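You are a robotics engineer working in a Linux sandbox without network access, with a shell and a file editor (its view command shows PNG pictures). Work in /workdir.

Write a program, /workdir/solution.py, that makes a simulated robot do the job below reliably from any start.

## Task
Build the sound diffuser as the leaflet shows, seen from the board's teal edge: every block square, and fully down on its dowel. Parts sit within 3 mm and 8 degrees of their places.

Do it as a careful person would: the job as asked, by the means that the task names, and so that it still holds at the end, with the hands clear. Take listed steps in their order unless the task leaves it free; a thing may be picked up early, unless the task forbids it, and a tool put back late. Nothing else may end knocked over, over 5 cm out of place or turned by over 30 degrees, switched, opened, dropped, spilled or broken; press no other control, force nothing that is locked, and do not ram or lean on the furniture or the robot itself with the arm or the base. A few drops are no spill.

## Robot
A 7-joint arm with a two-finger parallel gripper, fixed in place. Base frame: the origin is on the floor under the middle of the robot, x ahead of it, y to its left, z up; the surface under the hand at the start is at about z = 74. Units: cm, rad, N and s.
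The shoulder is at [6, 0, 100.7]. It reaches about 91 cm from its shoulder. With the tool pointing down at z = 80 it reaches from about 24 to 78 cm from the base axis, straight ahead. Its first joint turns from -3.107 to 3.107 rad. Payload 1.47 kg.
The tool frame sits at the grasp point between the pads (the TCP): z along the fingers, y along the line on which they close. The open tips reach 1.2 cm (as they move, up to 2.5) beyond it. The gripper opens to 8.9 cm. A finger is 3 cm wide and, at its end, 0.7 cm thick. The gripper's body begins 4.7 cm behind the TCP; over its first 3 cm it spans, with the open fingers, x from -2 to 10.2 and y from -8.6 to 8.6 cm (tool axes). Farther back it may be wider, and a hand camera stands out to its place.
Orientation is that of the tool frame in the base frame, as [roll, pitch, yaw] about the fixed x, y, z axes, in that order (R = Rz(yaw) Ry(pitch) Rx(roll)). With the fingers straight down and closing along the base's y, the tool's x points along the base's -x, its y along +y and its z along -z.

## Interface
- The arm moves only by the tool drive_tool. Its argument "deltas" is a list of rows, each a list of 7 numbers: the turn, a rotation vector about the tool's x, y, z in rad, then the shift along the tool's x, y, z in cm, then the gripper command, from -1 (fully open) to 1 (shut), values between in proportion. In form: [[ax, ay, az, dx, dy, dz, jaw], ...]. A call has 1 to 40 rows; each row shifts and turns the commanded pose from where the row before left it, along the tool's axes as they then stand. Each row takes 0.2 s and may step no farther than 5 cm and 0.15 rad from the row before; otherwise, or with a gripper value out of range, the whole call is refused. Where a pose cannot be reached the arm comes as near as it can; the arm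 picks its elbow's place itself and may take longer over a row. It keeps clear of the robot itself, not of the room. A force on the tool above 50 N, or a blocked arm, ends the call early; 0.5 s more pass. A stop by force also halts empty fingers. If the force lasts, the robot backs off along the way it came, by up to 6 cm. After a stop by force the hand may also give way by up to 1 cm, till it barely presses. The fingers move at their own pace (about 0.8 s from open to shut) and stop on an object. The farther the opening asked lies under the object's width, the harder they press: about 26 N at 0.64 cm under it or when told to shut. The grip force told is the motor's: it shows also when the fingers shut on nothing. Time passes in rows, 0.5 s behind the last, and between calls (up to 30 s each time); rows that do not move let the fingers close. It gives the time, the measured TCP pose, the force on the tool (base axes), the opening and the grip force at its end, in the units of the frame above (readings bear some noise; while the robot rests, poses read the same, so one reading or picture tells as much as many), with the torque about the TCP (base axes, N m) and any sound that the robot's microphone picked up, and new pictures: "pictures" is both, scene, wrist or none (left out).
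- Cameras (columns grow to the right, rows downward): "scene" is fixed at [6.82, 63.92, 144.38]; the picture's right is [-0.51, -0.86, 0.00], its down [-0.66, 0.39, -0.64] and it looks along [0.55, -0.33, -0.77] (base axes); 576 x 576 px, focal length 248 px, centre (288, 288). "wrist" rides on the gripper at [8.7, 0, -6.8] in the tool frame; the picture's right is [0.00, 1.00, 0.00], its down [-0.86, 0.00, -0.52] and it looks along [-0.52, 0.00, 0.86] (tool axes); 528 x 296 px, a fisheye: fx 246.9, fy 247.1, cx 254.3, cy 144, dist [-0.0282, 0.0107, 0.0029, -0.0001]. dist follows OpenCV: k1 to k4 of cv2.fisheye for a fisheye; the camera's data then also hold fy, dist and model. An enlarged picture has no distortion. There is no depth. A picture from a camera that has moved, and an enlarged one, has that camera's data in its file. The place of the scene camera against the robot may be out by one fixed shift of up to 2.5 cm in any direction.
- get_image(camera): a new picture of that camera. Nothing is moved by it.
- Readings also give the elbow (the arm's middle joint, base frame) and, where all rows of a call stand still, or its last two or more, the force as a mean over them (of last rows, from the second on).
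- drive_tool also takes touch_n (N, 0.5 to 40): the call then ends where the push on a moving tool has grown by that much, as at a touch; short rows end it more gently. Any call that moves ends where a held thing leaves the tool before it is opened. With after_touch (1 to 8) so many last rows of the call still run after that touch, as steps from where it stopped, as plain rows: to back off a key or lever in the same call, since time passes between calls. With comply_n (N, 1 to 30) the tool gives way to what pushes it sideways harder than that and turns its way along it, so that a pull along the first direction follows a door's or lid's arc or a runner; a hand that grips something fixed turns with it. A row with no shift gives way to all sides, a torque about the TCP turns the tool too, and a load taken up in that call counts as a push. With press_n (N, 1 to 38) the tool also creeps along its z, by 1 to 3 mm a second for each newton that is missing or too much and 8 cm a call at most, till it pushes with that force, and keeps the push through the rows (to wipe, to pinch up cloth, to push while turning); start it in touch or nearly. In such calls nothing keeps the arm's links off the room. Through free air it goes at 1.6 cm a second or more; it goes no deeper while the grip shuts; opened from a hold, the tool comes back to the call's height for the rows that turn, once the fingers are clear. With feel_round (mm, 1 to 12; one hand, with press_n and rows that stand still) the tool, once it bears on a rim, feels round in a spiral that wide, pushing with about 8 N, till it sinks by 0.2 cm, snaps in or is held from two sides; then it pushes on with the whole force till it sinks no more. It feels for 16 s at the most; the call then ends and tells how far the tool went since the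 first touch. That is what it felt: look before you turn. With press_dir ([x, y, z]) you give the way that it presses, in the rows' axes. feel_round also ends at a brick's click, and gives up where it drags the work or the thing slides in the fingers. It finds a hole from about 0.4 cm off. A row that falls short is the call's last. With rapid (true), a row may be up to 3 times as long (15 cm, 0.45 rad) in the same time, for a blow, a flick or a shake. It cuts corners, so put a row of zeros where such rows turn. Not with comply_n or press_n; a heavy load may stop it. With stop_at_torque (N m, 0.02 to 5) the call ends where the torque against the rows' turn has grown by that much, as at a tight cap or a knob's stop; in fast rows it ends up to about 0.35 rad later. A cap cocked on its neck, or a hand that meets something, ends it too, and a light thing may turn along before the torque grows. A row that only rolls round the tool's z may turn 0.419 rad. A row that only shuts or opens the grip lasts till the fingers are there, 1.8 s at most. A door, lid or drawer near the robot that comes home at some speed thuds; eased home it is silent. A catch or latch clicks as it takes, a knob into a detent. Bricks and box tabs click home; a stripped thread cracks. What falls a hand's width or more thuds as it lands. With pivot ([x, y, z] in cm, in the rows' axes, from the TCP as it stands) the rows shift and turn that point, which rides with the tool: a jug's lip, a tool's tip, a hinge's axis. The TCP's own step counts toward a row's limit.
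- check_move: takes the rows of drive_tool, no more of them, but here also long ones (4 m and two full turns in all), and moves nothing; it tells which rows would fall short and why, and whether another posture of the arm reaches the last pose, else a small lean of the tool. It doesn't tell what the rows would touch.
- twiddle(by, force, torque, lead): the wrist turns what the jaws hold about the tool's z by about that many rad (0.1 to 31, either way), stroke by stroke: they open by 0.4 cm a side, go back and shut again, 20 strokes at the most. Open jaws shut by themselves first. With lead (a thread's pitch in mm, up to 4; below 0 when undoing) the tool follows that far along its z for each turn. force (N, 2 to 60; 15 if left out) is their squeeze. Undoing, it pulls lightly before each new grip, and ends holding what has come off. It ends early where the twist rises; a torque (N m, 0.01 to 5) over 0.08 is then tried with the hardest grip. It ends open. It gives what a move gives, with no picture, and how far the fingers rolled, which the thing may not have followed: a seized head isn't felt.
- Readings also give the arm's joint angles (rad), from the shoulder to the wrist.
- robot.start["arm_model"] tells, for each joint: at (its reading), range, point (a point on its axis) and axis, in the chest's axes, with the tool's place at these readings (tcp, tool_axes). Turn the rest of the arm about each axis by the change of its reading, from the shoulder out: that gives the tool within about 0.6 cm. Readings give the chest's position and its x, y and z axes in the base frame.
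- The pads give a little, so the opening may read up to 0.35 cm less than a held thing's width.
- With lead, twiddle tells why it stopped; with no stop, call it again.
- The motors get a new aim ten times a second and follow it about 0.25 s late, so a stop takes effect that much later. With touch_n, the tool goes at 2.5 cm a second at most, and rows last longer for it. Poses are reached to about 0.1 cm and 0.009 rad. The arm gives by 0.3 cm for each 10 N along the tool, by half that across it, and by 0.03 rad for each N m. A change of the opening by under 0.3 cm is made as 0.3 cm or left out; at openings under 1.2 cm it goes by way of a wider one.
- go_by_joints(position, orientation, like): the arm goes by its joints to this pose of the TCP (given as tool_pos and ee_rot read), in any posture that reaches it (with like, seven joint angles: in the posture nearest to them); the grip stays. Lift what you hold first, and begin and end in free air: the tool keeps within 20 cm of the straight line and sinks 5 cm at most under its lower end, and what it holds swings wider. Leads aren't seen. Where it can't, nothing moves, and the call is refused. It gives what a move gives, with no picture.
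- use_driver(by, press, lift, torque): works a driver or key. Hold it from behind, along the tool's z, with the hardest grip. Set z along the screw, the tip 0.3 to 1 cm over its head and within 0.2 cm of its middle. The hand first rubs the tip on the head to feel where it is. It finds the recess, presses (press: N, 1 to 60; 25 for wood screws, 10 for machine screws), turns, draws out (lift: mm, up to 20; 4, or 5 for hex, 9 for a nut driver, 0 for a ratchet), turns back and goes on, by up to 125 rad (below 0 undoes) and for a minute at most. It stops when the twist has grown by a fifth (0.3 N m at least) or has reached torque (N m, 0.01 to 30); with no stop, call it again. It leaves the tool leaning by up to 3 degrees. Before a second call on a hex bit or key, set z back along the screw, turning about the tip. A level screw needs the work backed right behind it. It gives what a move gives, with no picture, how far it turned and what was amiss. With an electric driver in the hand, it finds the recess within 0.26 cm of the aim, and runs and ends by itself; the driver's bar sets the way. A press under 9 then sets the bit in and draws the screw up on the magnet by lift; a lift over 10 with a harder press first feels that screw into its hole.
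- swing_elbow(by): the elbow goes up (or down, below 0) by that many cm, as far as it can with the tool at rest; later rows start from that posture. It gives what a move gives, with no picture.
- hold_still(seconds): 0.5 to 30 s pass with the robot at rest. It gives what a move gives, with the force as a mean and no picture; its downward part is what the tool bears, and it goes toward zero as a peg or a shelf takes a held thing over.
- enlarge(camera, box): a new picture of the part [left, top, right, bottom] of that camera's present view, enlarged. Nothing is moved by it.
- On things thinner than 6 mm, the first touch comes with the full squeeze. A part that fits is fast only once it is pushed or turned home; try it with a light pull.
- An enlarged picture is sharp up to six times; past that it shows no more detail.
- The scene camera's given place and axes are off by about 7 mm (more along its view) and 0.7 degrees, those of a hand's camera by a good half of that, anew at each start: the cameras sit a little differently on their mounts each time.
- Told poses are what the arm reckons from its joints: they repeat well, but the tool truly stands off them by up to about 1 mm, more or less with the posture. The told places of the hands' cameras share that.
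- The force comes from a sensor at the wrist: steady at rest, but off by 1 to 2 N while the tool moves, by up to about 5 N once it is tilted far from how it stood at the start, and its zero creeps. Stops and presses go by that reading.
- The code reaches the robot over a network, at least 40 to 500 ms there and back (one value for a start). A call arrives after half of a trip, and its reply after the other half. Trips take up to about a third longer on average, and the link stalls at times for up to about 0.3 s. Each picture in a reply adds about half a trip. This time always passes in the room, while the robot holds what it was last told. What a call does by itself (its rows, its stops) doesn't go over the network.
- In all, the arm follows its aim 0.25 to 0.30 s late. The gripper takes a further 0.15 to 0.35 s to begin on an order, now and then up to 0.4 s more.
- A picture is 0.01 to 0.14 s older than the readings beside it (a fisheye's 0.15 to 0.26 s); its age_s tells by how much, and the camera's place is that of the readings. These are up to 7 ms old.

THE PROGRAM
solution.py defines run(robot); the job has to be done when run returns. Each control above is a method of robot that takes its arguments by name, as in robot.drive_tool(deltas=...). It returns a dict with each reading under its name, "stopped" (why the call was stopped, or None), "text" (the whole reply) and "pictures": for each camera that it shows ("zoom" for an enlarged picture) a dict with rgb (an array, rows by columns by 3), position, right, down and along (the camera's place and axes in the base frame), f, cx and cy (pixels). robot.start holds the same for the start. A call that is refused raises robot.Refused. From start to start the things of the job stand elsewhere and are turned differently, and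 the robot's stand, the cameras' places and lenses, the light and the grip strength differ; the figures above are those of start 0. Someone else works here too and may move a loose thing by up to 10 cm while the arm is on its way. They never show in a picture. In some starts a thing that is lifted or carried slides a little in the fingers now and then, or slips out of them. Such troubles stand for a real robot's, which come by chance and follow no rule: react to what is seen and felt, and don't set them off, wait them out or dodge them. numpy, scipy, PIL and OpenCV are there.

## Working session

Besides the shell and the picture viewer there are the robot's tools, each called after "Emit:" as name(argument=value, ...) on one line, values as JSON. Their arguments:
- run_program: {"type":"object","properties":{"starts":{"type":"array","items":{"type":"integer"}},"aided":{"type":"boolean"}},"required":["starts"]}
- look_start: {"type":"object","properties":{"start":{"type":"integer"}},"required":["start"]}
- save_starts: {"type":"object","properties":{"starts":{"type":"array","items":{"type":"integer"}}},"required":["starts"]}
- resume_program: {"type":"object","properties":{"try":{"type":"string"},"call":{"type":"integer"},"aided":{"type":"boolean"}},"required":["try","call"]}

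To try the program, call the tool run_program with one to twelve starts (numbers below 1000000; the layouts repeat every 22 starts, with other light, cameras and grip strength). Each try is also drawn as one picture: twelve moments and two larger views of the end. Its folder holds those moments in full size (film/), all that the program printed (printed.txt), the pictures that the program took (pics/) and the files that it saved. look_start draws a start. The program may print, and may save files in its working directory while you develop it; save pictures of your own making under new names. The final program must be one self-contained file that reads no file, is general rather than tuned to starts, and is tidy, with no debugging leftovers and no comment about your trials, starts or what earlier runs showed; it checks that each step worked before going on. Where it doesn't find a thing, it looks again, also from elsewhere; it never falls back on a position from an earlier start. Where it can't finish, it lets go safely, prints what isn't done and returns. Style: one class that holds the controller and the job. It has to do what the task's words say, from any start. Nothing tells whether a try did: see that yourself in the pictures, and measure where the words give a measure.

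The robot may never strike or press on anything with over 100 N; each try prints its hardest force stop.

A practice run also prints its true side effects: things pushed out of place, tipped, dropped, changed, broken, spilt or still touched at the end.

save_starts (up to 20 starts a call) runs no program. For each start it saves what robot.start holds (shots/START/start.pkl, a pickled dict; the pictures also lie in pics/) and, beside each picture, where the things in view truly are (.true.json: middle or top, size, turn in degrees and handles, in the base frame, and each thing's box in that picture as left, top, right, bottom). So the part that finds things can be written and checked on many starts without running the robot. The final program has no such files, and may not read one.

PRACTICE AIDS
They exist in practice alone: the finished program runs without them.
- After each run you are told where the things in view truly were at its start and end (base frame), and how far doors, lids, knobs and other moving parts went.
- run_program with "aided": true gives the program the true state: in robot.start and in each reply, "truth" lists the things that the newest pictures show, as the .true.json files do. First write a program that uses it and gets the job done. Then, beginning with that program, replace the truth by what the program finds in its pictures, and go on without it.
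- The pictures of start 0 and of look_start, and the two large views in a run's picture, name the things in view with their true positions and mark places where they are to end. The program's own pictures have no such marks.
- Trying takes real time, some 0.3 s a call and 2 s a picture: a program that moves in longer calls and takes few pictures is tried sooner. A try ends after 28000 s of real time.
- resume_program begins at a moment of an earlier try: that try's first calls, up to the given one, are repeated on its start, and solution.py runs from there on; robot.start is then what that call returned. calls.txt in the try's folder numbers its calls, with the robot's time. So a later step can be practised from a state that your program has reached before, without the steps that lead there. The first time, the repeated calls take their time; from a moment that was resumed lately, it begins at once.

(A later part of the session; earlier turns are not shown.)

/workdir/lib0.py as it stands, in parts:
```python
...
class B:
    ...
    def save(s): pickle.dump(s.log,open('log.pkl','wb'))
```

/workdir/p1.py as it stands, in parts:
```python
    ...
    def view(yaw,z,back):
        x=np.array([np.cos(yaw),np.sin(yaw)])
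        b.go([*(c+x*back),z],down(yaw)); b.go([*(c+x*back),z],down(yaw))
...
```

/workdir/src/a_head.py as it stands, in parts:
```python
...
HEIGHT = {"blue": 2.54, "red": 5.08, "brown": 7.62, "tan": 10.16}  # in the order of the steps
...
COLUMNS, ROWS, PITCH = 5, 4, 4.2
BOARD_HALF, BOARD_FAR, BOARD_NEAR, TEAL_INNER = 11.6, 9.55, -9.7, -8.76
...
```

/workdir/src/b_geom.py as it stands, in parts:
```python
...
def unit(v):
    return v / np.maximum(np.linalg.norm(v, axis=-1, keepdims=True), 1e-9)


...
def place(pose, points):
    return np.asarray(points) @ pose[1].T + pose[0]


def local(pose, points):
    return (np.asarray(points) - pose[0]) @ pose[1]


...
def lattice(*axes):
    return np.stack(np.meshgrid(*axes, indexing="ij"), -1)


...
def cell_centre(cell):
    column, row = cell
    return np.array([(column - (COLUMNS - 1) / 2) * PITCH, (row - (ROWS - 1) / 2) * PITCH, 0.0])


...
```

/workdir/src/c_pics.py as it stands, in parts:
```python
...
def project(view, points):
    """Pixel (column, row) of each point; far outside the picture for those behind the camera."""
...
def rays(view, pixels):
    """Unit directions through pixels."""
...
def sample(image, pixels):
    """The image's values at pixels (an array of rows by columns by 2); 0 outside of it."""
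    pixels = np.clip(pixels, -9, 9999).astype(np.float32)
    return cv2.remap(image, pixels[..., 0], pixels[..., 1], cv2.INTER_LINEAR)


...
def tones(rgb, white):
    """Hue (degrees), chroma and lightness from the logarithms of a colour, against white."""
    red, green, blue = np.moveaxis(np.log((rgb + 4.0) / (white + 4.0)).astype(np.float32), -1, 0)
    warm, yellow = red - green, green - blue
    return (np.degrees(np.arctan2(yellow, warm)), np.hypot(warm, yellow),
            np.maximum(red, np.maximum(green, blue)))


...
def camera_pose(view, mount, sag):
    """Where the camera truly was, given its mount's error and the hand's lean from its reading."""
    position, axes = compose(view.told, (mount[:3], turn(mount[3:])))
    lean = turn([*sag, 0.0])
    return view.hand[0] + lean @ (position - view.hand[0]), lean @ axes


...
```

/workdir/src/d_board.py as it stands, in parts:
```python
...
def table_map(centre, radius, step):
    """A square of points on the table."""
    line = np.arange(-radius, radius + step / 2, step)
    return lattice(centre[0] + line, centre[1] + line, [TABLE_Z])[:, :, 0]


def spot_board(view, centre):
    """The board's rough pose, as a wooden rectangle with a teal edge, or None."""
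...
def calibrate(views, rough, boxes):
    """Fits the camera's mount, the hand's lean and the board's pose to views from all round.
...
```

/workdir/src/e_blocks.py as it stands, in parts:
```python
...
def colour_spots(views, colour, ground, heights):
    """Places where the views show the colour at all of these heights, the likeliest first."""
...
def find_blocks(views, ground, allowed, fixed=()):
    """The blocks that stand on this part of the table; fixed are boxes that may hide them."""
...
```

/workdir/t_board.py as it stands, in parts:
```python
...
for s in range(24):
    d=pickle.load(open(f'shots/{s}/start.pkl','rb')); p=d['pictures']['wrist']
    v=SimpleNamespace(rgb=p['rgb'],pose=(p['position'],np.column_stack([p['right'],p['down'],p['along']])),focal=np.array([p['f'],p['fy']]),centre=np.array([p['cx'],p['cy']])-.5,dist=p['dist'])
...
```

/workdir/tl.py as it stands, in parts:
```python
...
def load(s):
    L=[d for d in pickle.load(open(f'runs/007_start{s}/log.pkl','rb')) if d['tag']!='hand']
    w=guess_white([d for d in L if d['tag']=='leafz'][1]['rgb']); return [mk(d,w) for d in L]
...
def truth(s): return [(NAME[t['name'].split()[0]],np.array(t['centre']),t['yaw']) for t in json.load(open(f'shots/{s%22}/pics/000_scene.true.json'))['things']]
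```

```bash
cd /workdir && cat src/e_blocks.py src/k_class.py p4.py tl.py t_cal.py
```

```text
# ---------------------------------------------------------------- blocks

def block_edges(view, pose, half):
    """Points and tangents along the edges of a block that face the camera, in the block's frame."""
    eye, core = local(pose, view.pose[0]), half - BEVEL
    points, tangents = [], []
    for along, one, two in ((0, 1, 2), (1, 2, 0), (2, 0, 1)):
        tangent = np.eye(3)[along]
        line = np.linspace(0.35 - half[along], half[along] - 0.35, int(3.5 * half[along]) + 1)
        for signs in itertools.product((-1, 1), repeat=2):
            outward = np.zeros(3)
            outward[[one, two]] = signs
            sight = unit((eye - outward * half) * (1 - tangent))
            facing = (sight * outward)[[one, two]]
            if facing.max() < 0.08:
                continue
            if facing.min() < 0.08:  # an outline: the line of sight grazes the rounded edge
                normal = np.cross(tangent, sight)
                normal *= np.sign(normal @ outward)
            else:
                normal = unit(outward)
            points.append(outward * core + BEVEL * normal + line[:, None] * tangent)
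            tangents.append(np.tile(tangent, (len(line), 1)))
    return np.vstack(points), np.vstack(tangents)


def block_marks(view, colour, pose, reach, boxes):
    """Measures a block's edges. Also gives, for each edge point in sight, whether it was met."""
    points, tangents = block_edges(view, pose, half_size(colour))
    seen = ~unseen(view, place(pose, points), boxes)
    if seen.sum() < 4:
        return np.zeros((0, 7)), np.zeros(0, bool)
    points, tangents = points[seen], tangents[seen]
    pixels, across, step, offset = find_edges(view, view.relief, place(pose, points),
                                              tangents @ pose[1].T, reach)
    distance = np.linalg.norm(pose[0] - view.pose[0])
    met = (step > 0.07) & (np.abs(offset) < 0.6 + 0.1 * view.focal[0] / distance)
    return np.hstack([points, pixels, across])[step > 0.04], met


def colour_share(views, colour, pose, boxes=()):
    """How much of a block's place shows its colour, and how many views show that place."""
    points = place(pose, lattice(*[[-0.7, 0, 0.7]] * 3).reshape(-1, 3) * half_size(colour))
    values = [sample(view.colours[colour], project(view, points)[None])[0][~unseen(view, points, boxes)]
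              for view in views]
    values = np.concatenate(values)
    return values.sum() / max(len(values), 1), len(values) / len(points)


def fit_block(views, colour, pose, free, reaches, boxes=(), stiffness=None):
    """Fits a block to its edges along the free directions (rows of six, as nudge takes them).

    Returns the pose and the share of the edges in sight that were met.
    """
    free = np.asarray(free, float)
    stiffness = np.full(len(free), 0.3) if stiffness is None else stiffness
    x = np.zeros(len(free))

    def errors(x):
        moved = nudge(pose, x @ free)
        return np.concatenate([mark_errors(view, moved, found) for view, found in zip(views, marks)])

    for reach in reaches:
        marks = [block_marks(view, colour, nudge(pose, x @ free), reach, boxes)[0] for view in views]
        left = errors(x)
        slopes = np.column_stack([(errors(x + 1e-3 * d) - left) / 1e-3 for d in np.eye(len(x))])
        change = np.zeros(len(x))
        for scale in (8, 4, 2, 1, 0.7, 0.7):
            weighted = slopes.T / (1 + ((left + slopes @ change) / scale) ** 2)
            change = -np.linalg.solve(weighted @ slopes + np.diag(stiffness ** 2),
                                      weighted @ left + stiffness ** 2 * x)
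        x += change
    pose = nudge(pose, x @ free)
    met = np.concatenate([block_marks(view, colour, pose, 0.15, boxes)[1] for view in views])
    return pose, met.sum() / max(len(met), 25)


ON_TABLE = np.eye(6)[[0, 1, 5]]


def colour_spots(views, colour, ground, heights):
    """Places where the views show the colour at all of these heights, the likeliest first."""
    total, count = 0.0, 0.0
    for view in views:
        pixels = [project(view, ground + z * UP) for z in heights]
        seen = np.min([sample(view.usable, p) for p in pixels], 0)
        seen *= (unit(view.pose[0] - ground)[..., 2] ** 2).astype(np.float32)
        total = total + seen * np.min([sample(view.colours[colour], p) for p in pixels], 0)
        count = count + seen
    share = (total / np.maximum(count, 0.15)).astype(np.float32)
    step = ground[1, 0, 0] - ground[0, 0, 0]
    radius = np.linalg.norm(table_map([0, 0], 11 * step, step)[..., :2], axis=-1)
    core, ring = radius < 1.9, (radius > 3.0) & (radius < 4.2)
    score = cv2.filter2D(share, -1, core / core.sum() - 0.7 * ring / ring.sum())
    peaks = (score > 0.25) & (score == cv2.dilate(score, np.ones((9, 9))))
    return ground[peaks][np.argsort(-score[peaks])]


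def solid(block):
    return block.pose, half_size(block.colour)


def find_blocks(views, ground, allowed, fixed=()):
    """The blocks that stand on this part of the table; fixed are boxes that may hide them."""
    found = []
    for colour, height in HEIGHT.items():
        for spot in colour_spots(views, colour, ground, (0.3, height / 2, height - 0.3))[:12]:
            if not allowed(spot):
                continue
            near = sorted(views, key=lambda view: -sight_of(view, spot + height / 2 * UP))[:3]
            tries = [fit_block(near, colour, (spot + height / 2 * UP, spin(yaw)), ON_TABLE,
                               (0.8, 0.5), fixed) for yaw in np.radians([0, 22, 45, 67])]
            pose = max(tries, key=lambda pair: pair[1])[0]
            found.append(SimpleNamespace(colour=colour, pose=pose, views=near, score=0.0))
    for _ in range(2):
        sure = [block for block in found if block.score > 0.45]
        for block in found:
            boxes = [*fixed, *(solid(other) for other in sure
                               if 4 < np.linalg.norm((other.pose[0] - block.pose[0])[:2]) < 20)]
            block.pose, met = fit_block(block.views, block.colour, block.pose, ON_TABLE, (0.3, 0.2), boxes)
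            block.met, block.share = met, colour_share(block.views, block.colour, block.pose, boxes)[0]
            block.score = met * np.sqrt(block.share)
    kept = []
    for block in sorted(found, key=lambda block: -block.score):
        if all(np.linalg.norm((block.pose[0] - other.pose[0])[:2]) > 3.6 for other in kept):
            kept.append(block)
    return kept


def sight_of(view, point):
    """How well a view shows a point: from near, from above and not past the hand."""
    points = point + box_corners([-2, -2, -1], [2, 2, 1])
    line = view.pose[0] - point
    return (~unseen(view, points, ())).mean() ** 2 * view.focal[0] * line[2] / (line @ line)


class Diffuser:
    """The controller and the job."""

    def __init__(self, robot):
        self.robot = robot
        self.reading = self.pose = None
        self.note(robot.start)
        self.shoulder = np.add(robot.start["chest position"], robot.start["arm_model"]["point"][1])
        self.opening = FULL_OPENING
        self.mount = np.zeros(6)
        self.sag = np.zeros(3)
        self.white = None
        self.board = None

    def note(self, reading):
        self.reading = reading
        self.pose = (np.array(reading["tool_pos"], float),
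                     Rotation.from_euler("xyz", reading["ee_rot"]).as_matrix())
        return reading

    def drive(self, poses, **options):
        jaw = float(np.clip(1 - 2 * self.opening / FULL_OPENING, -1, 1))
        rows = []
        for before, after in zip([self.pose] + poses, poses):
            shift, axes = compose(invert(before), after)
            rows.append([*Rotation.from_matrix(axes).as_rotvec().tolist(), *shift.tolist(), jaw])
        for first in range(0, len(rows), 40):
            if self.note(self.robot.drive_tool(deltas=rows[first:first + 40], **options))["stopped"]:
                return False
        return True

    def polar(self, pose):
        offset = pose[0] - self.shoulder
        yaw, tilt = hand_angles(pose[1])
        return np.array([np.hypot(*offset[:2]), yaw_of(offset), pose[0][2], wrap(yaw - yaw_of(offset)), tilt])

    def posed(self, radius, bearing, z, twist=0.0, tilt=0.0):
        position = self.shoulder + radius * heading(bearing)
        return np.array([*position[:2], z]), hand_axes(bearing + twist, tilt)

    def arc(self, start, end):
        a, b = self.polar(start), self.polar(end)
        d = b - a
        length = np.linalg.norm([d[0], d[1] * max(a[0], b[0]), d[2]])
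        count = int(max(length / 3.5, np.hypot(d[1] + d[3], d[4]) / 0.13)) + 1
        return [self.posed(*(a + d * k / count)) for k in range(1, count + 1)]

    def travel(self, pose):
        return self.drive(self.arc(self.pose, pose))

    def unfold(self):
        bearing = self.polar(self.pose)[1]
        position, axes = self.posed(46, bearing, 108, 0, 0.6)
        self.note(self.robot.go_by_joints(position=position.tolist(),
                                          orientation=Rotation.from_matrix(axes).as_euler("xyz").tolist(),
                                          like=[float(bearing), -0.3, 0, 2.0, 0, 0.7, 0]))

    def look(self, box=None):
        if box is None:
            picture = self.robot.get_image(camera="wrist")["pictures"]["wrist"]
        else:
            picture = self.robot.enlarge(camera="wrist", box=[float(v) for v in box])["pictures"]["zoom"]
        return self.view_of(picture)

    def view_of(self, picture):
        axes = np.column_stack([picture["right"], picture["down"], picture["along"]])
        view = SimpleNamespace(
            rgb=picture["rgb"], hand=self.pose, dist=picture.get("dist"), opening=self.reading["width"],
            told=(np.array(picture["position"], float), Rotation.from_matrix(axes).as_matrix()),
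            focal=np.array([picture["f"], picture.get("fy", picture["f"])]),
            centre=np.array([picture["cx"], picture["cy"]]) - 0.5)
        view.pose = view.told
        view.smooth = cv2.GaussianBlur(view.rgb.astype(np.float32), (0, 0), 0.7)
        view.white = guess_white(view.rgb)
        view.colours = colour_maps(view.smooth, view.white)
        return view


import pickle
def run(robot):
    d=Diffuser(robot); log=[]
    def L(tag,box=None):
        v=d.look(box); log.append(dict(tag=tag,rgb=v.rgb,hand=v.hand,dist=v.dist,opening=v.opening,told=v.told,focal=v.focal,centre=v.centre,q=d.reading['joint angles'])); return v
    def go(p):
        ok=d.travel(p); e=np.linalg.norm(d.pose[0]-p[0])
        if not ok or e>.3: print('short',e,d.reading['stopped'],d.reading['joint angles'])
    d.unfold(); go(d.posed(46,.55,108,0,.6))
    b=spot_board(L('spot'),d.posed(50,.55,0)[0]); az=yaw_of(b[0]-d.shoulder); r=np.hypot(*(b[0]-d.shoulder)[:2]); Z=[114,4,394,284]
    for k in (-.75,-.25,.25,.75):
        go(d.posed(50,az+k,108,0,.65)); L('survey')
    for k in (.3,0,-.3):
        go(d.posed(r-6,az+k,108,-k*1.2,.85)); L('leaf'); L('leafz',Z)
    for tw,z,tilt,back in ((0,100,.5,-3),(0,91,0,0),(1.57,91,0,1),(2.6,100,0,4),(1.57,100,.4,-2),(-1.57,91,0,1),(-2.6,100,0,4)):
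        go((np.array([*(b[0]+back*heading(az+tw))[:2],z]),hand_axes(az+tw,tilt))); L('cal',Z)
        if z<95: L('calf')
    s=robot.start['pictures']['scene']
    if abs(s['position'][2]-127.69)<.1:
        d.opening=5.5
        p=np.array([28,38,100.]); 
        for yaw in (-1.,-.5,1.05,2.6):
            go((p,hand_axes(yaw))); q=p+[0,0,9]-s['position']; u=s['f']*(q@s['right'])/(q@s['along'])+288; v=s['f']*(q@s['down'])/(q@s['along'])+288
            z=robot.enlarge(camera='scene',box=[max(0,u-110),max(0,v-110),min(576,u+110),v+110])['pictures']['zoom']; log.append(dict(z,tag='hand',hand=d.pose))
    pickle.dump(log,open('log.pkl','wb'))
import pickle,time,json,sys
for n in ('a_head','b_geom','c_pics','d_board','e_blocks','f_leaf'):
    try: exec(open(f'/workdir/src/{n}.py').read())
    except FileNotFoundError: pass
np.set_printoptions(suppress=True,linewidth=200,precision=3)
def mk(d,white=None):
    v=SimpleNamespace(**d); v.pose=v.told; v.smooth=cv2.GaussianBlur(v.rgb.astype('f'),(0,0),.7)
    v.white=guess_white(v.rgb) if white is None else white
    v.colours=colour_maps(v.smooth,v.white); v.usable=usable_pixels(v,v.opening)
    v.relief=(2*np.sqrt((v.smooth+4)/(v.white+4))).astype('f')
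    return v
def load(s):
    L=[d for d in pickle.load(open(f'runs/007_start{s}/log.pkl','rb')) if d['tag']!='hand']
    w=guess_white([d for d in L if d['tag']=='leafz'][1]['rgb']); return [mk(d,w) for d in L]
NAME={'short':'blue','low':'red','medium':'brown','tall':'tan'}
def truth(s): return [(NAME[t['name'].split()[0]],np.array(t['centre']),t['yaw']) for t in json.load(open(f'shots/{s%22}/pics/000_scene.true.json'))['things']]
from tl import *
for s in (1,6,10,14,16,20):
    V=load(s); b=spot_board(V[0],[45,25]); t=time.time()
    C=[v for v in V if v.tag in('cal','leafz')]
    m,sag,B,e=calibrate(C,b,[])
    print(s,V[0].white,'mount',m,'sag',sag*1000,'board',B[0],np.degrees(Rotation.from_matrix(B[1]).as_euler('xyz')),round(e,3),round(time.time()-t,1))
    for v in V: v.pose=camera_pose(v,m,sag)
    out=[]
    for v in [v for v in V if v.tag in('cal','calf')]:
        k=board_marks(v,B,.15,[]); r=least_squares(lambda x:np.r_[mark_errors(v,compose(B,(np.r_[x,0],np.eye(3))),k),x],[0,0],loss='soft_l1',f_scale=.5).x
        out.append('%s(%.1f %.1f)'%(v.tag[-1],*(r*10)))
    print('   ',*out)
    S=[v for v in V if v.tag in('survey','leaf')]; t=time.time()
    def allowed(p): q=local(B,p); return (abs(q[0])>13 or abs(q[1])>11) and 22<np.hypot(p[0]-6,p[1])<92
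    F=find_blocks(S,table_map(B[0],64,.4),allowed); T=truth(s); o=[];errs=[]
    for f in F:
        d=[(np.linalg.norm(c-f.pose[0]),y) for n,c,y in T if n==f.colour]; d,y=min(d)
        if d<1.5: errs.append((d,abs(wrap(np.degrees(yaw_of(f.pose[1][:,0]))-y,90)),f.met,f.share,f.score))
        else: o.append('%s(%.0f,%.0f) %.2f %.2f'%(f.colour,*f.pose[0][:2],f.met,f.share))
    errs=np.array(errs); print('    found',len(errs),'max',errs.max(0)[:2],'min',errs.min(0)[2:],round(time.time()-t,1),'extra',*o)
```

```bash
cd /workdir && cat lm.py mont.py; ls runs; python3 - <<'E'
import json
t=json.load(open('shots/10/pics/000_scene.true.json'))
print(t.keys())
for x in t['things']: print(x)
E
```

```text
import sys,cv2,numpy as np,pickle
# usage: lm.py run cols size idx...
L=pickle.load(open(sys.argv[1]+'/log.pkl','rb')); cols,size=int(sys.argv[2]),int(sys.argv[3])
idx=[int(i) for i in sys.argv[4:]] or range(len(L))
ims=[]
for i in idx:
    a=L[i]['rgb'][...,::-1].copy(); a=cv2.resize(a,(size,size),interpolation=cv2.INTER_AREA if size<a.shape[0] else cv2.INTER_CUBIC); cv2.putText(a,f"{i} {L[i].get('tag','')}",(3,14),0,0.45,(0,255,255),1); ims.append(a)
while len(ims)%cols: ims.append(np.zeros_like(ims[0]))
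cv2.imwrite('tmp/l.png',np.vstack([np.hstack(ims[i:i+cols]) for i in range(0,len(ims),cols)]))
import sys,cv2,numpy as np
# usage: mont.py out cols size files...
out,cols,size=sys.argv[1],int(sys.argv[2]),int(sys.argv[3])
ims=[]
for f in sys.argv[4:]:
    a=cv2.imread(f); s=size/max(a.shape[:2]); a=cv2.resize(a,None,fx=s,fy=s,interpolation=cv2.INTER_AREA if s<1 else cv2.INTER_CUBIC)
    cv2.putText(a,f.split('/')[-1][:-4],(3,14),0,0.45,(0,255,255),1)
    ims.append(a)
H=max(a.shape[0] for a in ims)
ims=[cv2.copyMakeBorder(a,0,H-a.shape[0],0,size-a.shape[1],cv2.BORDER_CONSTANT) for a in ims]
while len(ims)%cols: ims.append(np.zeros_like(ims[0]))
cv2.imwrite(out,np.vstack([np.hstack(ims[i:i+cols]) for i in range(0,len(ims),cols)]))
003_start1
004_start1
005_start1
006_start1
007_start1
007_start10
007_start14
007_start16
007_start20
007_start6
dict_keys(['time_s', 'things'])
{'name': 'medium diffuser block', 'centre': [32.7, 29.6, 77.8], 'size': [4.0, 4.0, 7.6], 'yaw': 126.0, 'tilt': 0, 'foot_top_z': [74.0, 81.6], 'box': [284, 270, 296, 289]}
{'name': 'short diffuser block', 'centre': [34.4, 57.4, 75.3], 'size': [4.0, 4.0, 2.5], 'yaw': -15.0, 'tilt': 0, 'foot_top_z': [74.0, 76.5], 'box': [284, 258, 292, 265]}
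{'name': 'tall diffuser block', 'centre': [52.4, 54.5, 79.1], 'size': [4.0, 4.0, 10.2], 'yaw': 117.0, 'tilt': 0, 'foot_top_z': [74.0, 84.2], 'box': [314, 246, 325, 265]}
{'name': 'low diffuser block', 'centre': [50.1, -26.7, 76.5], 'size': [4.0, 4.0, 5.1], 'yaw': -35.0, 'tilt': 0, 'foot_top_z': [74.0, 79.1], 'box': [365, 367, 386, 396]}
{'name': 'medium diffuser block', 'centre': [33.9, 18.9, 77.8], 'size': [4.0, 4.0, 7.6], 'yaw': -19.0, 'tilt': 0, 'foot_top_z': [74.0, 81.6], 'box': [290, 282, 301, 301]}
{'name': 'low diffuser block', 'centre': [33.4, -12.7, 76.5], 'size': [4.0, 4.0, 5.1], 'yaw': 112.0, 'tilt': 0, 'foot_top_z': [74.0, 79.1], 'box': [298, 336, 315, 359]}
{'name': 'tall diffuser block', 'centre': [41.8, -26.1, 79.1], 'size': [4.0, 4.0, 10.2], 'yaw': -34.0, 'tilt': 0, 'foot_top_z': [74.0, 84.2], 'box': [334, 355, 358, 396]}
{'name': 'medium diffuser block', 'centre': [57.3, -3.5, 77.8], 'size': [4.0, 4.0, 7.6], 'yaw': -142.0, 'tilt': 0, 'foot_top_z': [74.0, 81.6], 'box': [358, 308, 377, 334]}
{'name': 'short diffuser block', 'centre': [31.9, -1.5, 75.3], 'size': [4.0, 4.0, 2.5], 'yaw': 171.0, 'tilt': 0, 'foot_top_z': [74.0, 76.5], 'box': [291, 321, 302, 334]}
{'name': 'medium diffuser block', 'centre': [40.1, 39.2, 77.8], 'size': [4.0, 4.0, 7.6], 'yaw': 60.0, 'tilt': 0, 'foot_top_z': [74.0, 81.6], 'box': [297, 262, 308, 279]}
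{'name': 'low diffuser block', 'centre': [44.9, -14.3, 76.5], 'size': [4.0, 4.0, 5.1], 'yaw': -115.0, 'tilt': 0, 'foot_top_z': [74.0, 79.1], 'box': [335, 337, 351, 358]}
{'name': 'short diffuser block', 'centre': [59.8, 37.1, 75.3], 'size': [4.0, 4.0, 2.5], 'yaw': 111.0, 'tilt': 0, 'foot_top_z': [74.0, 76.5], 'box': [334, 271, 345, 279]}
{'name': 'tall diffuser block', 'centre': [66.6, -20.0, 79.1], 'size': [4.0, 4.0, 10.2], 'yaw': -23.0, 'tilt': 0, 'foot_top_z': [74.0, 84.2], 'box': [407, 333, 435, 369]}
{'name': 'tall diffuser block', 'centre': [77.2, 38.5, 79.1], 'size': [4.0, 4.0, 10.2], 'yaw': 53.0, 'tilt': 0, 'foot_top_z': [74.0, 84.2], 'box': [365, 255, 378, 277]}
{'name': 'low diffuser block', 'centre': [48.5, 46.0, 76.5], 'size': [4.0, 4.0, 5.1], 'yaw': 31.0, 'tilt': 0, 'foot_top_z': [74.0, 79.1], 'box': [310, 260, 321, 272]}
{'name': 'short diffuser block', 'centre': [51.6, 35.3, 75.3], 'size': [4.0, 4.0, 2.5], 'yaw': 66.0, 'tilt': 0, 'foot_top_z': [74.0, 76.5], 'box': [321, 273, 330, 282]}
```

```bash
cd /workdir && python3 - <<'E'
from tl import *
from PIL import Image
ims=[]
for s in (1,6,10,14,16,20):
    V=load(s); z=[v for v in V if v.tag=='leafz']
    print(z[1].rgb.shape, z[1].focal)
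    ims.append(cv2.resize(z[1].rgb,(500,500),interpolation=cv2.INTER_AREA))
Image.fromarray(np.vstack([np.hstack(ims[:3]),np.hstack(ims[3:])])).save('tmp/l.png')
E
```

```text
(528, 528, 3) [353.8 353.8]
(528, 528, 3) [353.8 353.8]
(528, 528, 3) [353.8 353.8]
(528, 528, 3) [353.8 353.8]
(528, 528, 3) [353.8 353.8]
(528, 528, 3) [353.8 353.8]
```

View /workdir/tmp/l.png

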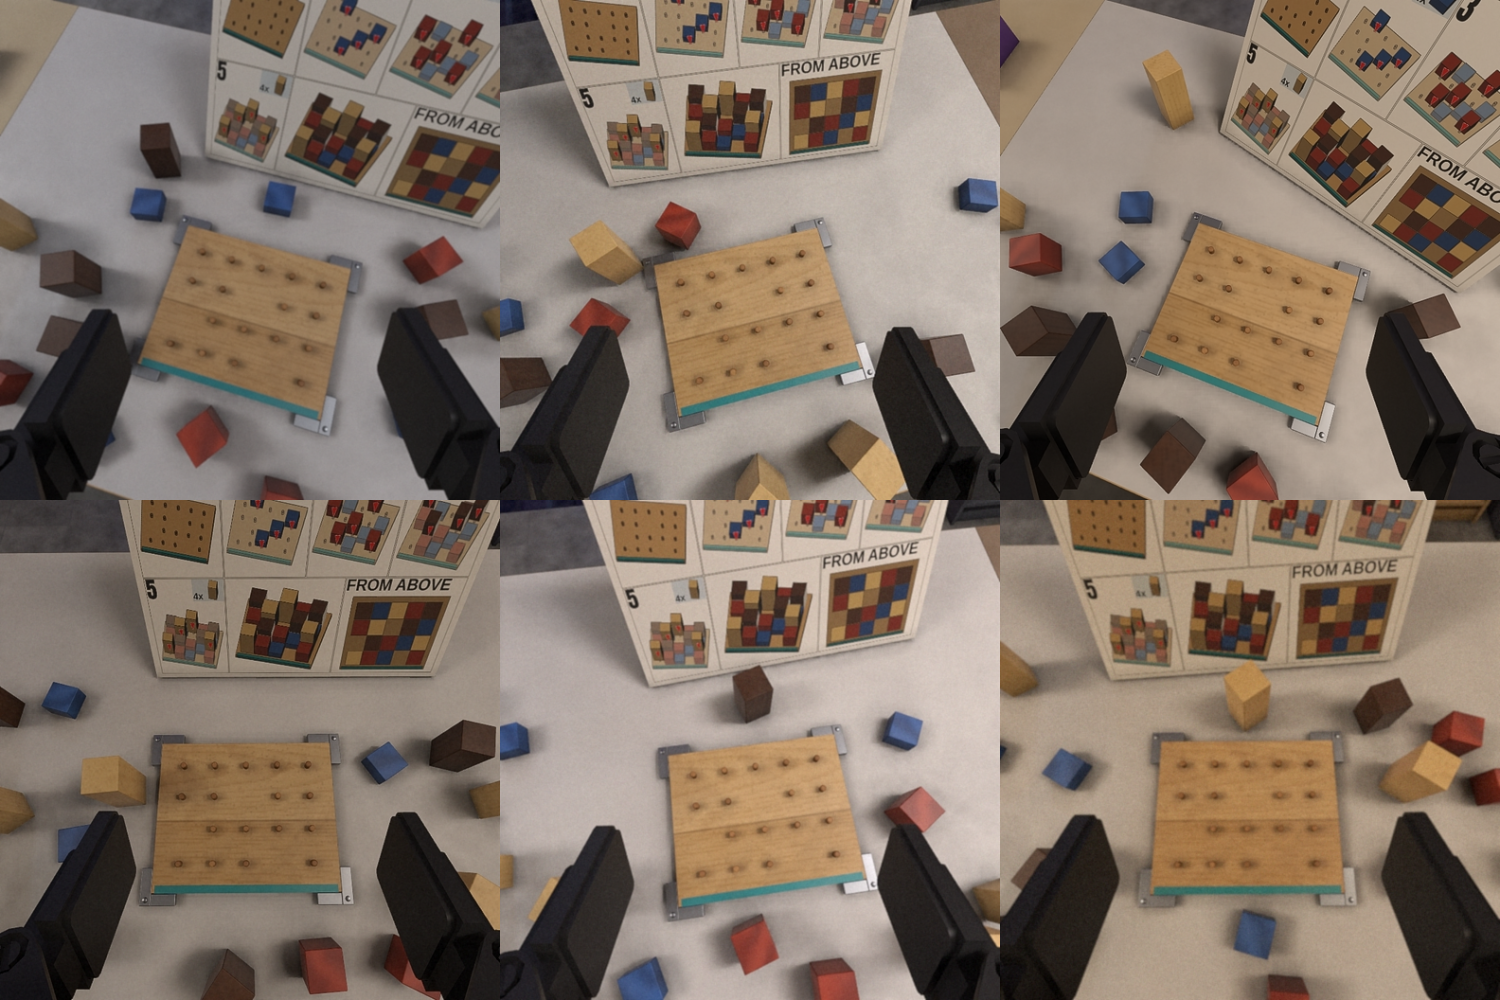

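```bash
cd /workdir && python3 -c "import cv2,scipy,numpy;print(cv2.__version__,scipy.__version__,numpy.__version__)"; python3 - <<'E'
from tl import *
from PIL import Image
V=load(14); z=[v for v in V if v.tag=='leafz'][1]
a=cv2.resize(z.rgb[70:200,345:485],None,fx=6,fy=6,interpolation=cv2.INTER_CUBIC)
V=load(1); z=[v for v in V if v.tag=='leafz']
ims=[cv2.resize(v.rgb,(390,390),interpolation=cv2.INTER_AREA) for v in (z[0],z[2])]
Image.fromarray(np.hstack([a,np.vstack(ims)])).save('tmp/l.png')
E
```

```text
4.12.0 1.16.1 2.3.5
```

View /workdir/tmp/l.png

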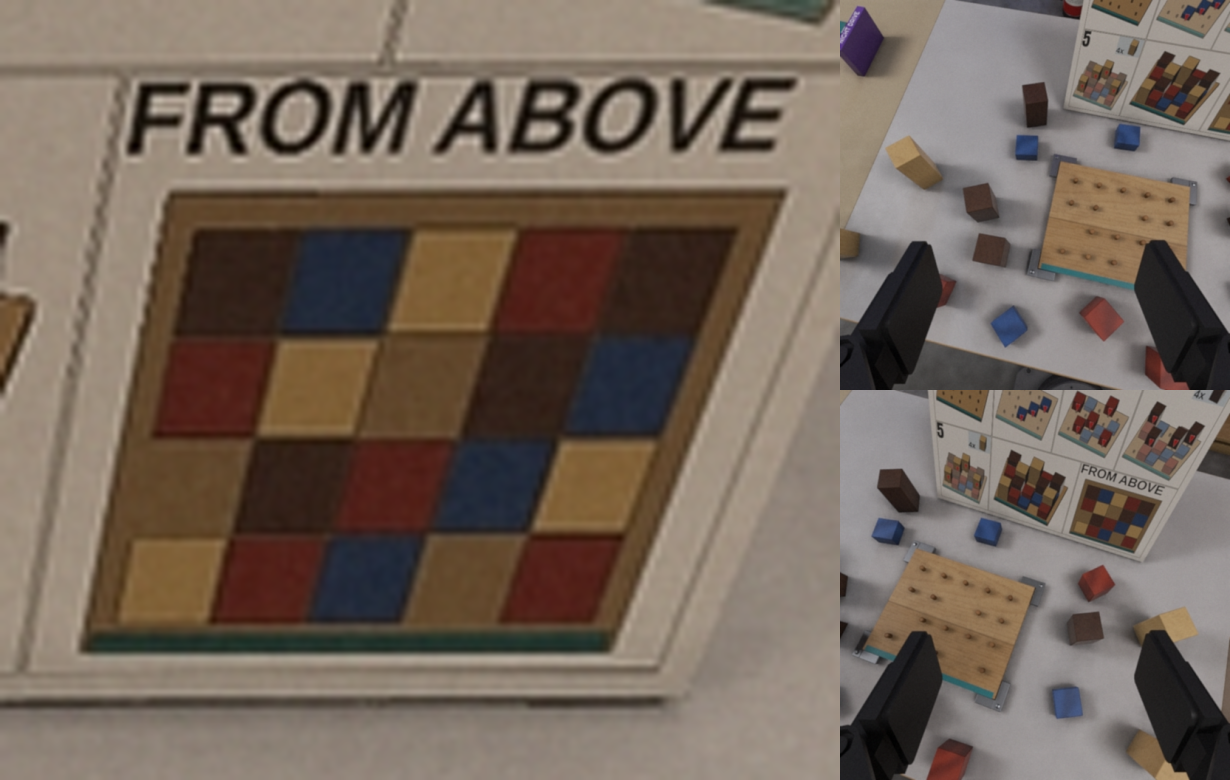

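```bash
cd /workdir && cat > src/f_leaf.py <<'E'
# ---------------------------------------------------------------- the leaflet

def quadrangles(view):
    """The corners, as rays, of each dark or coloured four-sided patch; clockwise in the picture."""
    _, chroma, light = tones(view.smooth, view.white)
    size = max(3, round(view.focal[0] / 100))
    mask = ((chroma > 0.22) | (light < -0.6)).astype(np.uint8)
    mask = cv2.morphologyEx(mask, cv2.MORPH_OPEN, np.ones((size, size)))
    for outline in cv2.findContours(mask, cv2.RETR_LIST, cv2.CHAIN_APPROX_NONE)[0]:
        hull = cv2.convexHull(outline)
        corners = cv2.approxPolyDP(hull, 0.04 * cv2.arcLength(hull, True), True)[:, 0]
        if len(corners) != 4 or cv2.contourArea(outline) < max(700, 0.85 * cv2.contourArea(hull)):
            continue
        corners, rim, sides = rays(view, corners), rays(view, outline[:, 0]), []
        for start, end in zip(corners, np.roll(corners, -1, 0)):
            side = unit(np.cross(start, end))
            for share in (0.1, 0.04):
                on_it = rim[np.abs(rim @ side) < share * np.linalg.norm(end - start)]
                side = np.linalg.eigh(on_it.T @ on_it)[1][:, 0]
            sides.append(side)
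        corners = unit(np.cross(np.roll(sides, 1, 0), sides))
        yield corners * np.sign(corners @ rim[0])[:, None]


def read_panel(view):
    """Reads the leaflet's picture from above: the colour for each cell, and the corners' rays."""
    outline = [(-BOARD_HALF, BOARD_FAR), (BOARD_HALF, BOARD_FAR),
               (BOARD_HALF, BOARD_NEAR), (-BOARD_HALF, BOARD_NEAR)]
    cells = list(itertools.product(range(COLUMNS), range(ROWS)))
    patch = lattice(*[np.linspace(-0.9, 0.9, 4)] * 2).reshape(-1, 2)
    spots = np.array([cell_centre(cell)[:2] + patch for cell in cells])
    margins = lattice(np.linspace(-9, 9, 16), [BOARD_FAR - 0.6, BOARD_NEAR + 0.6]).swapaxes(0, 1)
    for corners in quadrangles(view):
        for first in range(4):
            ordered = np.roll(corners, -first, 0)
            warp = cv2.getPerspectiveTransform(np.float32(outline),
                                               np.float32(project(view, view.pose[0] + ordered)))
            pixels = cv2.perspectiveTransform(np.vstack([spots, margins]), warp)
            shades = np.log((sample(view.smooth, pixels) + 4) / (view.white + 4))
            *colours, wood, stripe = np.median(shades, 1)
            uneven = shades[:-2].std(1).max()
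            if uneven > 0.15 or stripe[0] > stripe[1] or wood[0] < wood[1]:
                continue
            plan = {cell: name for cell, shade in zip(cells, colours) if (name := printed_colour(shade, colours))}
            if set(plan.values()) == set(HEIGHT):
                return SimpleNamespace(plan=plan, corners=ordered, eye=view.pose[0], uneven=uneven, colours=np.array(colours), wood=wood)
    return None


def printed_colour(shade, shades):
    """The block that a cell of the picture stands for; None for the bare board."""
    red, green, blue = shade
    if blue > red:
        return "blue"
    if red - green > 0.3 and red - green > 3 * (green - blue):
        return "red"
    level = green - max(other[1] for other in shades)
    return "tan" if level > -0.17 else None if level > -0.7 else "brown"


def meeting_point(eyes, directions):
    """The point nearest to all of these lines."""
    across = np.eye(3) - directions[:, :, None] * directions[:, None]
    return np.linalg.solve(across.sum(0), np.einsum("nij,nj->i", across, eyes))
E
cat > t_leaf.py <<'E'
from tl import *
P=[['brown','blue','tan','red','brown'],['red','tan',None,'brown','blue'],[None,'brown','red','blue','tan'],['tan','red','blue',None,'red']]
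TRUE={(c,3-r):P[r][c] for r in range(4) for c in range(5) if P[r][c]}
CAL={}
for s in (1,6,10,14,16,20):
    V=load(s); b=spot_board(V[0],[45,25])
    m,sag,B,e=calibrate([v for v in V if v.tag in('cal','leafz')],b,[]); CAL[s]=(m,sag,B)
    for v in V: v.pose=camera_pose(v,m,sag)
    R=[(v.tag,read_panel(v)) for v in V if v.tag in('spot','survey','leaf','leafz')]
    print(s,*[t+(':-' if r is None else ':%s %.2f'%('ok' if r.plan==TRUE else 'BAD',r.uneven)) for t,r in R])
    r=[r for t,r in R if r and t=='leafz'][0]
    cells=list(itertools.product(range(5),range(4)))
    for n in ('blue','red','brown','tan',None):
        c=r.colours[[TRUE.get(k)==n for k in cells]]; print('  ',n,np.round([(c[:,0]-c[:,1]).mean(),(c[:,1]-c[:,2]).mean(),c[:,1].min(),c[:,1].max()],2),end='')
    print(r.wood)
    G=[r for t,r in R if r]
    if len(G)>1:
        Q=np.array([meeting_point(np.array([r.eye for r in G]),np.array([r.corners[i] for r in G])) for i in range(4)])
        print('    corners',np.round(local(B,Q),1).tolist())
pickle.dump(CAL,open('tmp/cal.pkl','wb'))
E
python3 t_leaf.py
```

```text
1 spot:- survey:- survey:- survey:- survey:- leaf:- leafz:- leaf:- leafz:- leaf:- leafz:ok 0.03
   blue [-0.28 -0.37 -1.16 -1.14]   red [ 0.74  0.14 -1.39 -1.36]   brown [ 0.3   0.14 -1.37 -1.34]   tan [ 0.19  0.43 -0.39 -0.36]   None [ 0.2   0.36 -0.67 -0.65][-0.501 -0.706 -1.016]
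6 spot:- survey:- survey:- survey:- survey:- leaf:- leafz:ok 0.05 leaf:- leafz:ok 0.04 leaf:ok 0.08 leafz:ok 0.04
   blue [-0.25 -0.37 -1.08 -1.07]   red [ 0.74  0.14 -1.31 -1.28]   brown [ 0.3   0.14 -1.29 -1.27]   tan [ 0.18  0.42 -0.33 -0.3 ]   None [ 0.21  0.35 -0.61 -0.59][-0.461 -0.65  -0.948]
    corners [[11.7, 26.6, 9.0], [23.7, 25.6, 9.0], [23.1, 20.5, 0.7], [11.3, 21.5, 0.5]]
10 spot:ok 0.05 survey:- survey:- survey:ok 0.07 survey:- leaf:ok 0.07 leafz:- leaf:ok 0.05 leafz:- leaf:- leafz:-Traceback (most recent call last):
  File "/workdir/t_leaf.py", line 11, in <module>
    r=[r for t,r in R if r and t=='leafz'][0]
      ~~~~~~~~~~~~~~~~~~~~~~~~~~~~~~~~~~~~^^^
IndexError: list index out of range
```

```bash
cd /workdir && python3 - <<'E'
import re
s=open('src/f_leaf.py').read()
s=s.replace('printed_colour(shade, colours)','printed_colour(shade, wood)').replace('def printed_colour(shade, shades)','def printed_colour(shade, wood)')
s=s.replace('''    level = green - max(other[1] for other in shades)
    return "tan" if level > -0.17 else None if level > -0.7 else "brown"
''','''    return "tan" if green > wood[1] + 0.18 else "brown" if green < wood[1] - 0.3 else None
''')
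open('src/f_leaf.py','w').write(s)
s=open('t_leaf.py').read()
s=s.replace("if r and t=='leafz'][0]","if r][-1]")
open('t_leaf.py','w').write(s)
E
python3 t_leaf.py; python3 - <<'E'
from tl import *
CAL=pickle.load(open('tmp/cal.pkl','rb'))
s=10; m,sag,B=CAL[s]; V=load(s)
for v in V: v.pose=camera_pose(v,m,sag)
S=[v for v in V if v.tag in('survey','leaf')]
def allowed(p): q=local(B,p); return (abs(q[0])>13 or abs(q[1])>11) and 22<np.hypot(p[0]-6,p[1])<92
G=table_map(B[0],64,.4)
F=find_blocks(S,G,allowed)
for n,c,y in truth(s):
    d=min(np.linalg.norm(f.pose[0]-c) for f in F)
    if d>1:
        sp=colour_spots(S,n,G,(.3,HEIGHT[n]/2,HEIGHT[n]-.3)); print('missed',n,c,local(B,c),len(sp),np.round(np.linalg.norm(sp[:,:2]-c[:2],axis=1)))
for f in F: print(f.colour,f.pose[0],round(f.score,2),end='; ')
E
```

```text
1 spot:- survey:- survey:- survey:- survey:- leaf:- leafz:- leaf:- leafz:- leaf:- leafz:ok 0.03
   blue [-0.28 -0.37 -1.16 -1.14]   red [ 0.74  0.14 -1.39 -1.36]   brown [ 0.3   0.14 -1.37 -1.34]   tan [ 0.19  0.43 -0.39 -0.36]   None [ 0.2   0.36 -0.67 -0.65][-0.501 -0.706 -1.016]
6 spot:- survey:- survey:- survey:- survey:- leaf:- leafz:ok 0.05 leaf:- leafz:ok 0.04 leaf:BAD 0.08 leafz:ok 0.04
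   blue [-0.26 -0.38 -1.13 -1.11]   red [ 0.75  0.14 -1.37 -1.32]   brown [ 0.3   0.14 -1.34 -1.31]   tan [ 0.18  0.43 -0.37 -0.34]   None [ 0.21  0.35 -0.66 -0.62][-0.468 -0.665 -0.977]
    corners [[11.7, 26.6, 9.0], [23.7, 25.6, 9.0], [23.1, 20.5, 0.7], [11.3, 21.5, 0.5]]
10 spot:BAD 0.05 survey:- survey:- survey:BAD 0.07 survey:- leaf:BAD 0.07 leafz:- leaf:BAD 0.05 leafz:- leaf:- leafz:-
   blue [-0.25 -0.38 -1.11 -1.1 ]   red [ 0.74  0.15 -1.32 -1.31]   brown [ 0.3   0.14 -1.3  -1.29]   tan [ 0.17  0.42 -0.32 -0.31]   None [ 0.2   0.34 -0.61 -0.61][-0.506 -0.797 -0.978]
    corners [[13.1, 21.8, 9.1], [24.7, 18.4, 8.9], [23.3, 13.7, 0.1], [11.6, 17.3, 0.5]]
14 spot:- survey:- survey:- survey:BAD 0.08 survey:- leaf:- leafz:- leaf:ok 0.05 leafz:ok 0.04 leaf:BAD 0.06 leafz:ok 0.04
   blue [-0.28 -0.39 -1.16 -1.13]   red [ 0.77  0.16 -1.38 -1.36]   brown [ 0.3   0.17 -1.37 -1.34]   tan [ 0.19  0.43 -0.37 -0.34]   None [ 0.21  0.36 -0.66 -0.63][-0.454 -0.642 -0.945]
    corners [[14.2, 26.0, 8.9], [26.4, 26.2, 8.6], [26.3, 21.2, 0.1], [14.2, 21.1, 0.3]]
16 spot:- survey:- survey:- survey:- survey:- leaf:- leafz:ok 0.04 leaf:- leafz:ok 0.03 leaf:- leafz:ok 0.03
   blue [-0.26 -0.38 -1.19 -1.16]   red [ 0.75  0.12 -1.4  -1.37]   brown [ 0.3   0.13 -1.39 -1.36]   tan [ 0.18  0.43 -0.41 -0.38]   None [ 0.21  0.35 -0.69 -0.66][-0.554 -0.76  -1.055]
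    corners [[13.4, 28.5, 8.9], [25.5, 29.5, 8.8], [25.8, 24.5, 0.1], [13.7, 23.4, 0.3]]
20 spot:- survey:- survey:- survey:- survey:- leaf:- leafz:ok 0.07 leaf:- leafz:ok 0.07 leaf:- leafz:ok 0.06
   blue [-0.26 -0.37 -1.27 -1.24]   red [ 0.76  0.18 -1.5  -1.44]   brown [ 0.32  0.19 -1.46 -1.46]   tan [ 0.21  0.45 -0.48 -0.47]   None [ 0.21  0.37 -0.76 -0.75][-0.592 -0.799 -1.13 ]
    corners [[7.2, 27.0, 8.9], [19.3, 27.9, 8.9], [19.7, 23.0, 0.1], [7.6, 22.0, 0.3]]
missed red [ 33.4 -12.7  76.5] [ 28.726 -17.634   1.079] 5 [61. 22. 22. 11. 96.]
missed blue [31.9 -1.5 75.3] [ 17.525 -19.12   -0.128] 4 [48. 59. 42. 86.]
blue [59.761 37.105 75.27 ] 0.97; red [ 44.851 -14.249  76.54 ] 0.95; blue [51.631 35.373 75.27 ] 0.94; tan [52.375 54.525 79.08 ] 0.94; brown [33.99  18.969 77.81 ] 0.93; tan [77.108 38.423 79.08 ] 0.93; red [33.313  9.863 76.54 ] 0.92; blue [34.478 57.407 75.27 ] 0.92; brown [40.179 39.163 77.81 ] 0.92; red [ 50.092 -26.619  76.54 ] 0.91; tan [ 66.57  -19.909  79.08 ] 0.87; brown [57.199 -3.35  77.81 ] 0.85; red [48.446 46.1   76.54 ] 0.85; brown [32.75  29.677 77.81 ] 0.81; tan [ 41.66  -26.067  79.08 ] 0.78; tan [-13.151  76.98   79.08 ] 0.4; tan [-12.759  51.938  79.08 ] 0.31; tan [-12.922  57.061  79.08 ] 0.26; tan [-11.392  69.341  79.08 ] 0.23; 
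```

```bash
cd /workdir && python3 - <<'E'
s=open('src/f_leaf.py').read()
s=s.replace('printed_colour(shade, wood)) ','printed_colour(shade, colours)) ').replace('(name := printed_colour(shade, wood))','(name := printed_colour(shade, colours))').replace('def printed_colour(shade, wood)','def printed_colour(shade, shades)')
s=s.replace('''    return "tan" if green > wood[1] + 0.18 else "brown" if green < wood[1] - 0.3 else None
''','''    level = green - max(other[1] for other in shades)
    return "tan" if level > -0.15 else "brown" if level < -0.62 else None
''')
open('src/f_leaf.py','w').write(s)
E
python3 - <<'E'
from tl import *
from PIL import Image
CAL=pickle.load(open('tmp/cal.pkl','rb'))
ims=[]
for s in (6,10,14):
    m,sag,B=CAL[s]; V=load(s)
    for v in V: v.pose=camera_pose(v,m,sag)
    G=[r for r in (read_panel(v) for v in V if v.tag in('spot','survey','leaf','leafz')) if r]
    Q=np.array([meeting_point(np.array([r.eye for r in G]),np.array([r.corners[i] for r in G])) for i in range(4)])
    x=unit((Q[1]+Q[2]-Q[0]-Q[3])*[1,1,0]); y=unit(Q[0]+Q[1]-Q[2]-Q[3]); y=unit(y-x*(x@y)); P=(Q.mean(0),np.column_stack([x,y,np.cross(x,y)]))
    print(P[0],np.degrees(np.arcsin(y[2])))
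    v=[v for v in V if v.tag=='spot'][0]
    sc=pickle.load(open(f'shots/{s}/start.pkl','rb'))['pictures']['scene']
    v2=SimpleNamespace(rgb=sc['rgb'],dist=None,focal=np.array([sc['f']]*2),centre=np.array([287.5]*2),pose=(np.array(sc['position']),np.column_stack([sc['right'],sc['down'],sc['along']])))
    g=lattice(np.arange(-45,20,.125),np.arange(50,-12,-.125),[0])[:,:,0].swapaxes(0,1)
    col=[]
    for w in ([v for v in V if v.tag=='leaf'][1],v2):
        a=sample(w.rgb,project(w,place(P,g))).copy()
        for X in range(-40,20,10): cv2.putText(a,str(X),((X+45)*8,12),0,.4,(255,255,0)); cv2.line(a,((X+45)*8,0),((X+45)*8,20),(255,255,0))
        for Y in range(-10,50,10): cv2.putText(a,str(Y),(0,(50-Y)*8),0,.4,(255,255,0)); cv2.line(a,(0,(50-Y)*8),(30,(50-Y)*8),(255,255,0))
        col.append(a)
    ims.append(np.vstack(col))
Image.fromarray(np.hstack(ims)).save('tmp/l.png')
E
```

```text
[85.569 34.121 80.224] 58.85908897073662
[68.841 -2.135 79.942] 60.750443741998225
[80.598 46.207 79.749] 59.44143368135431
```

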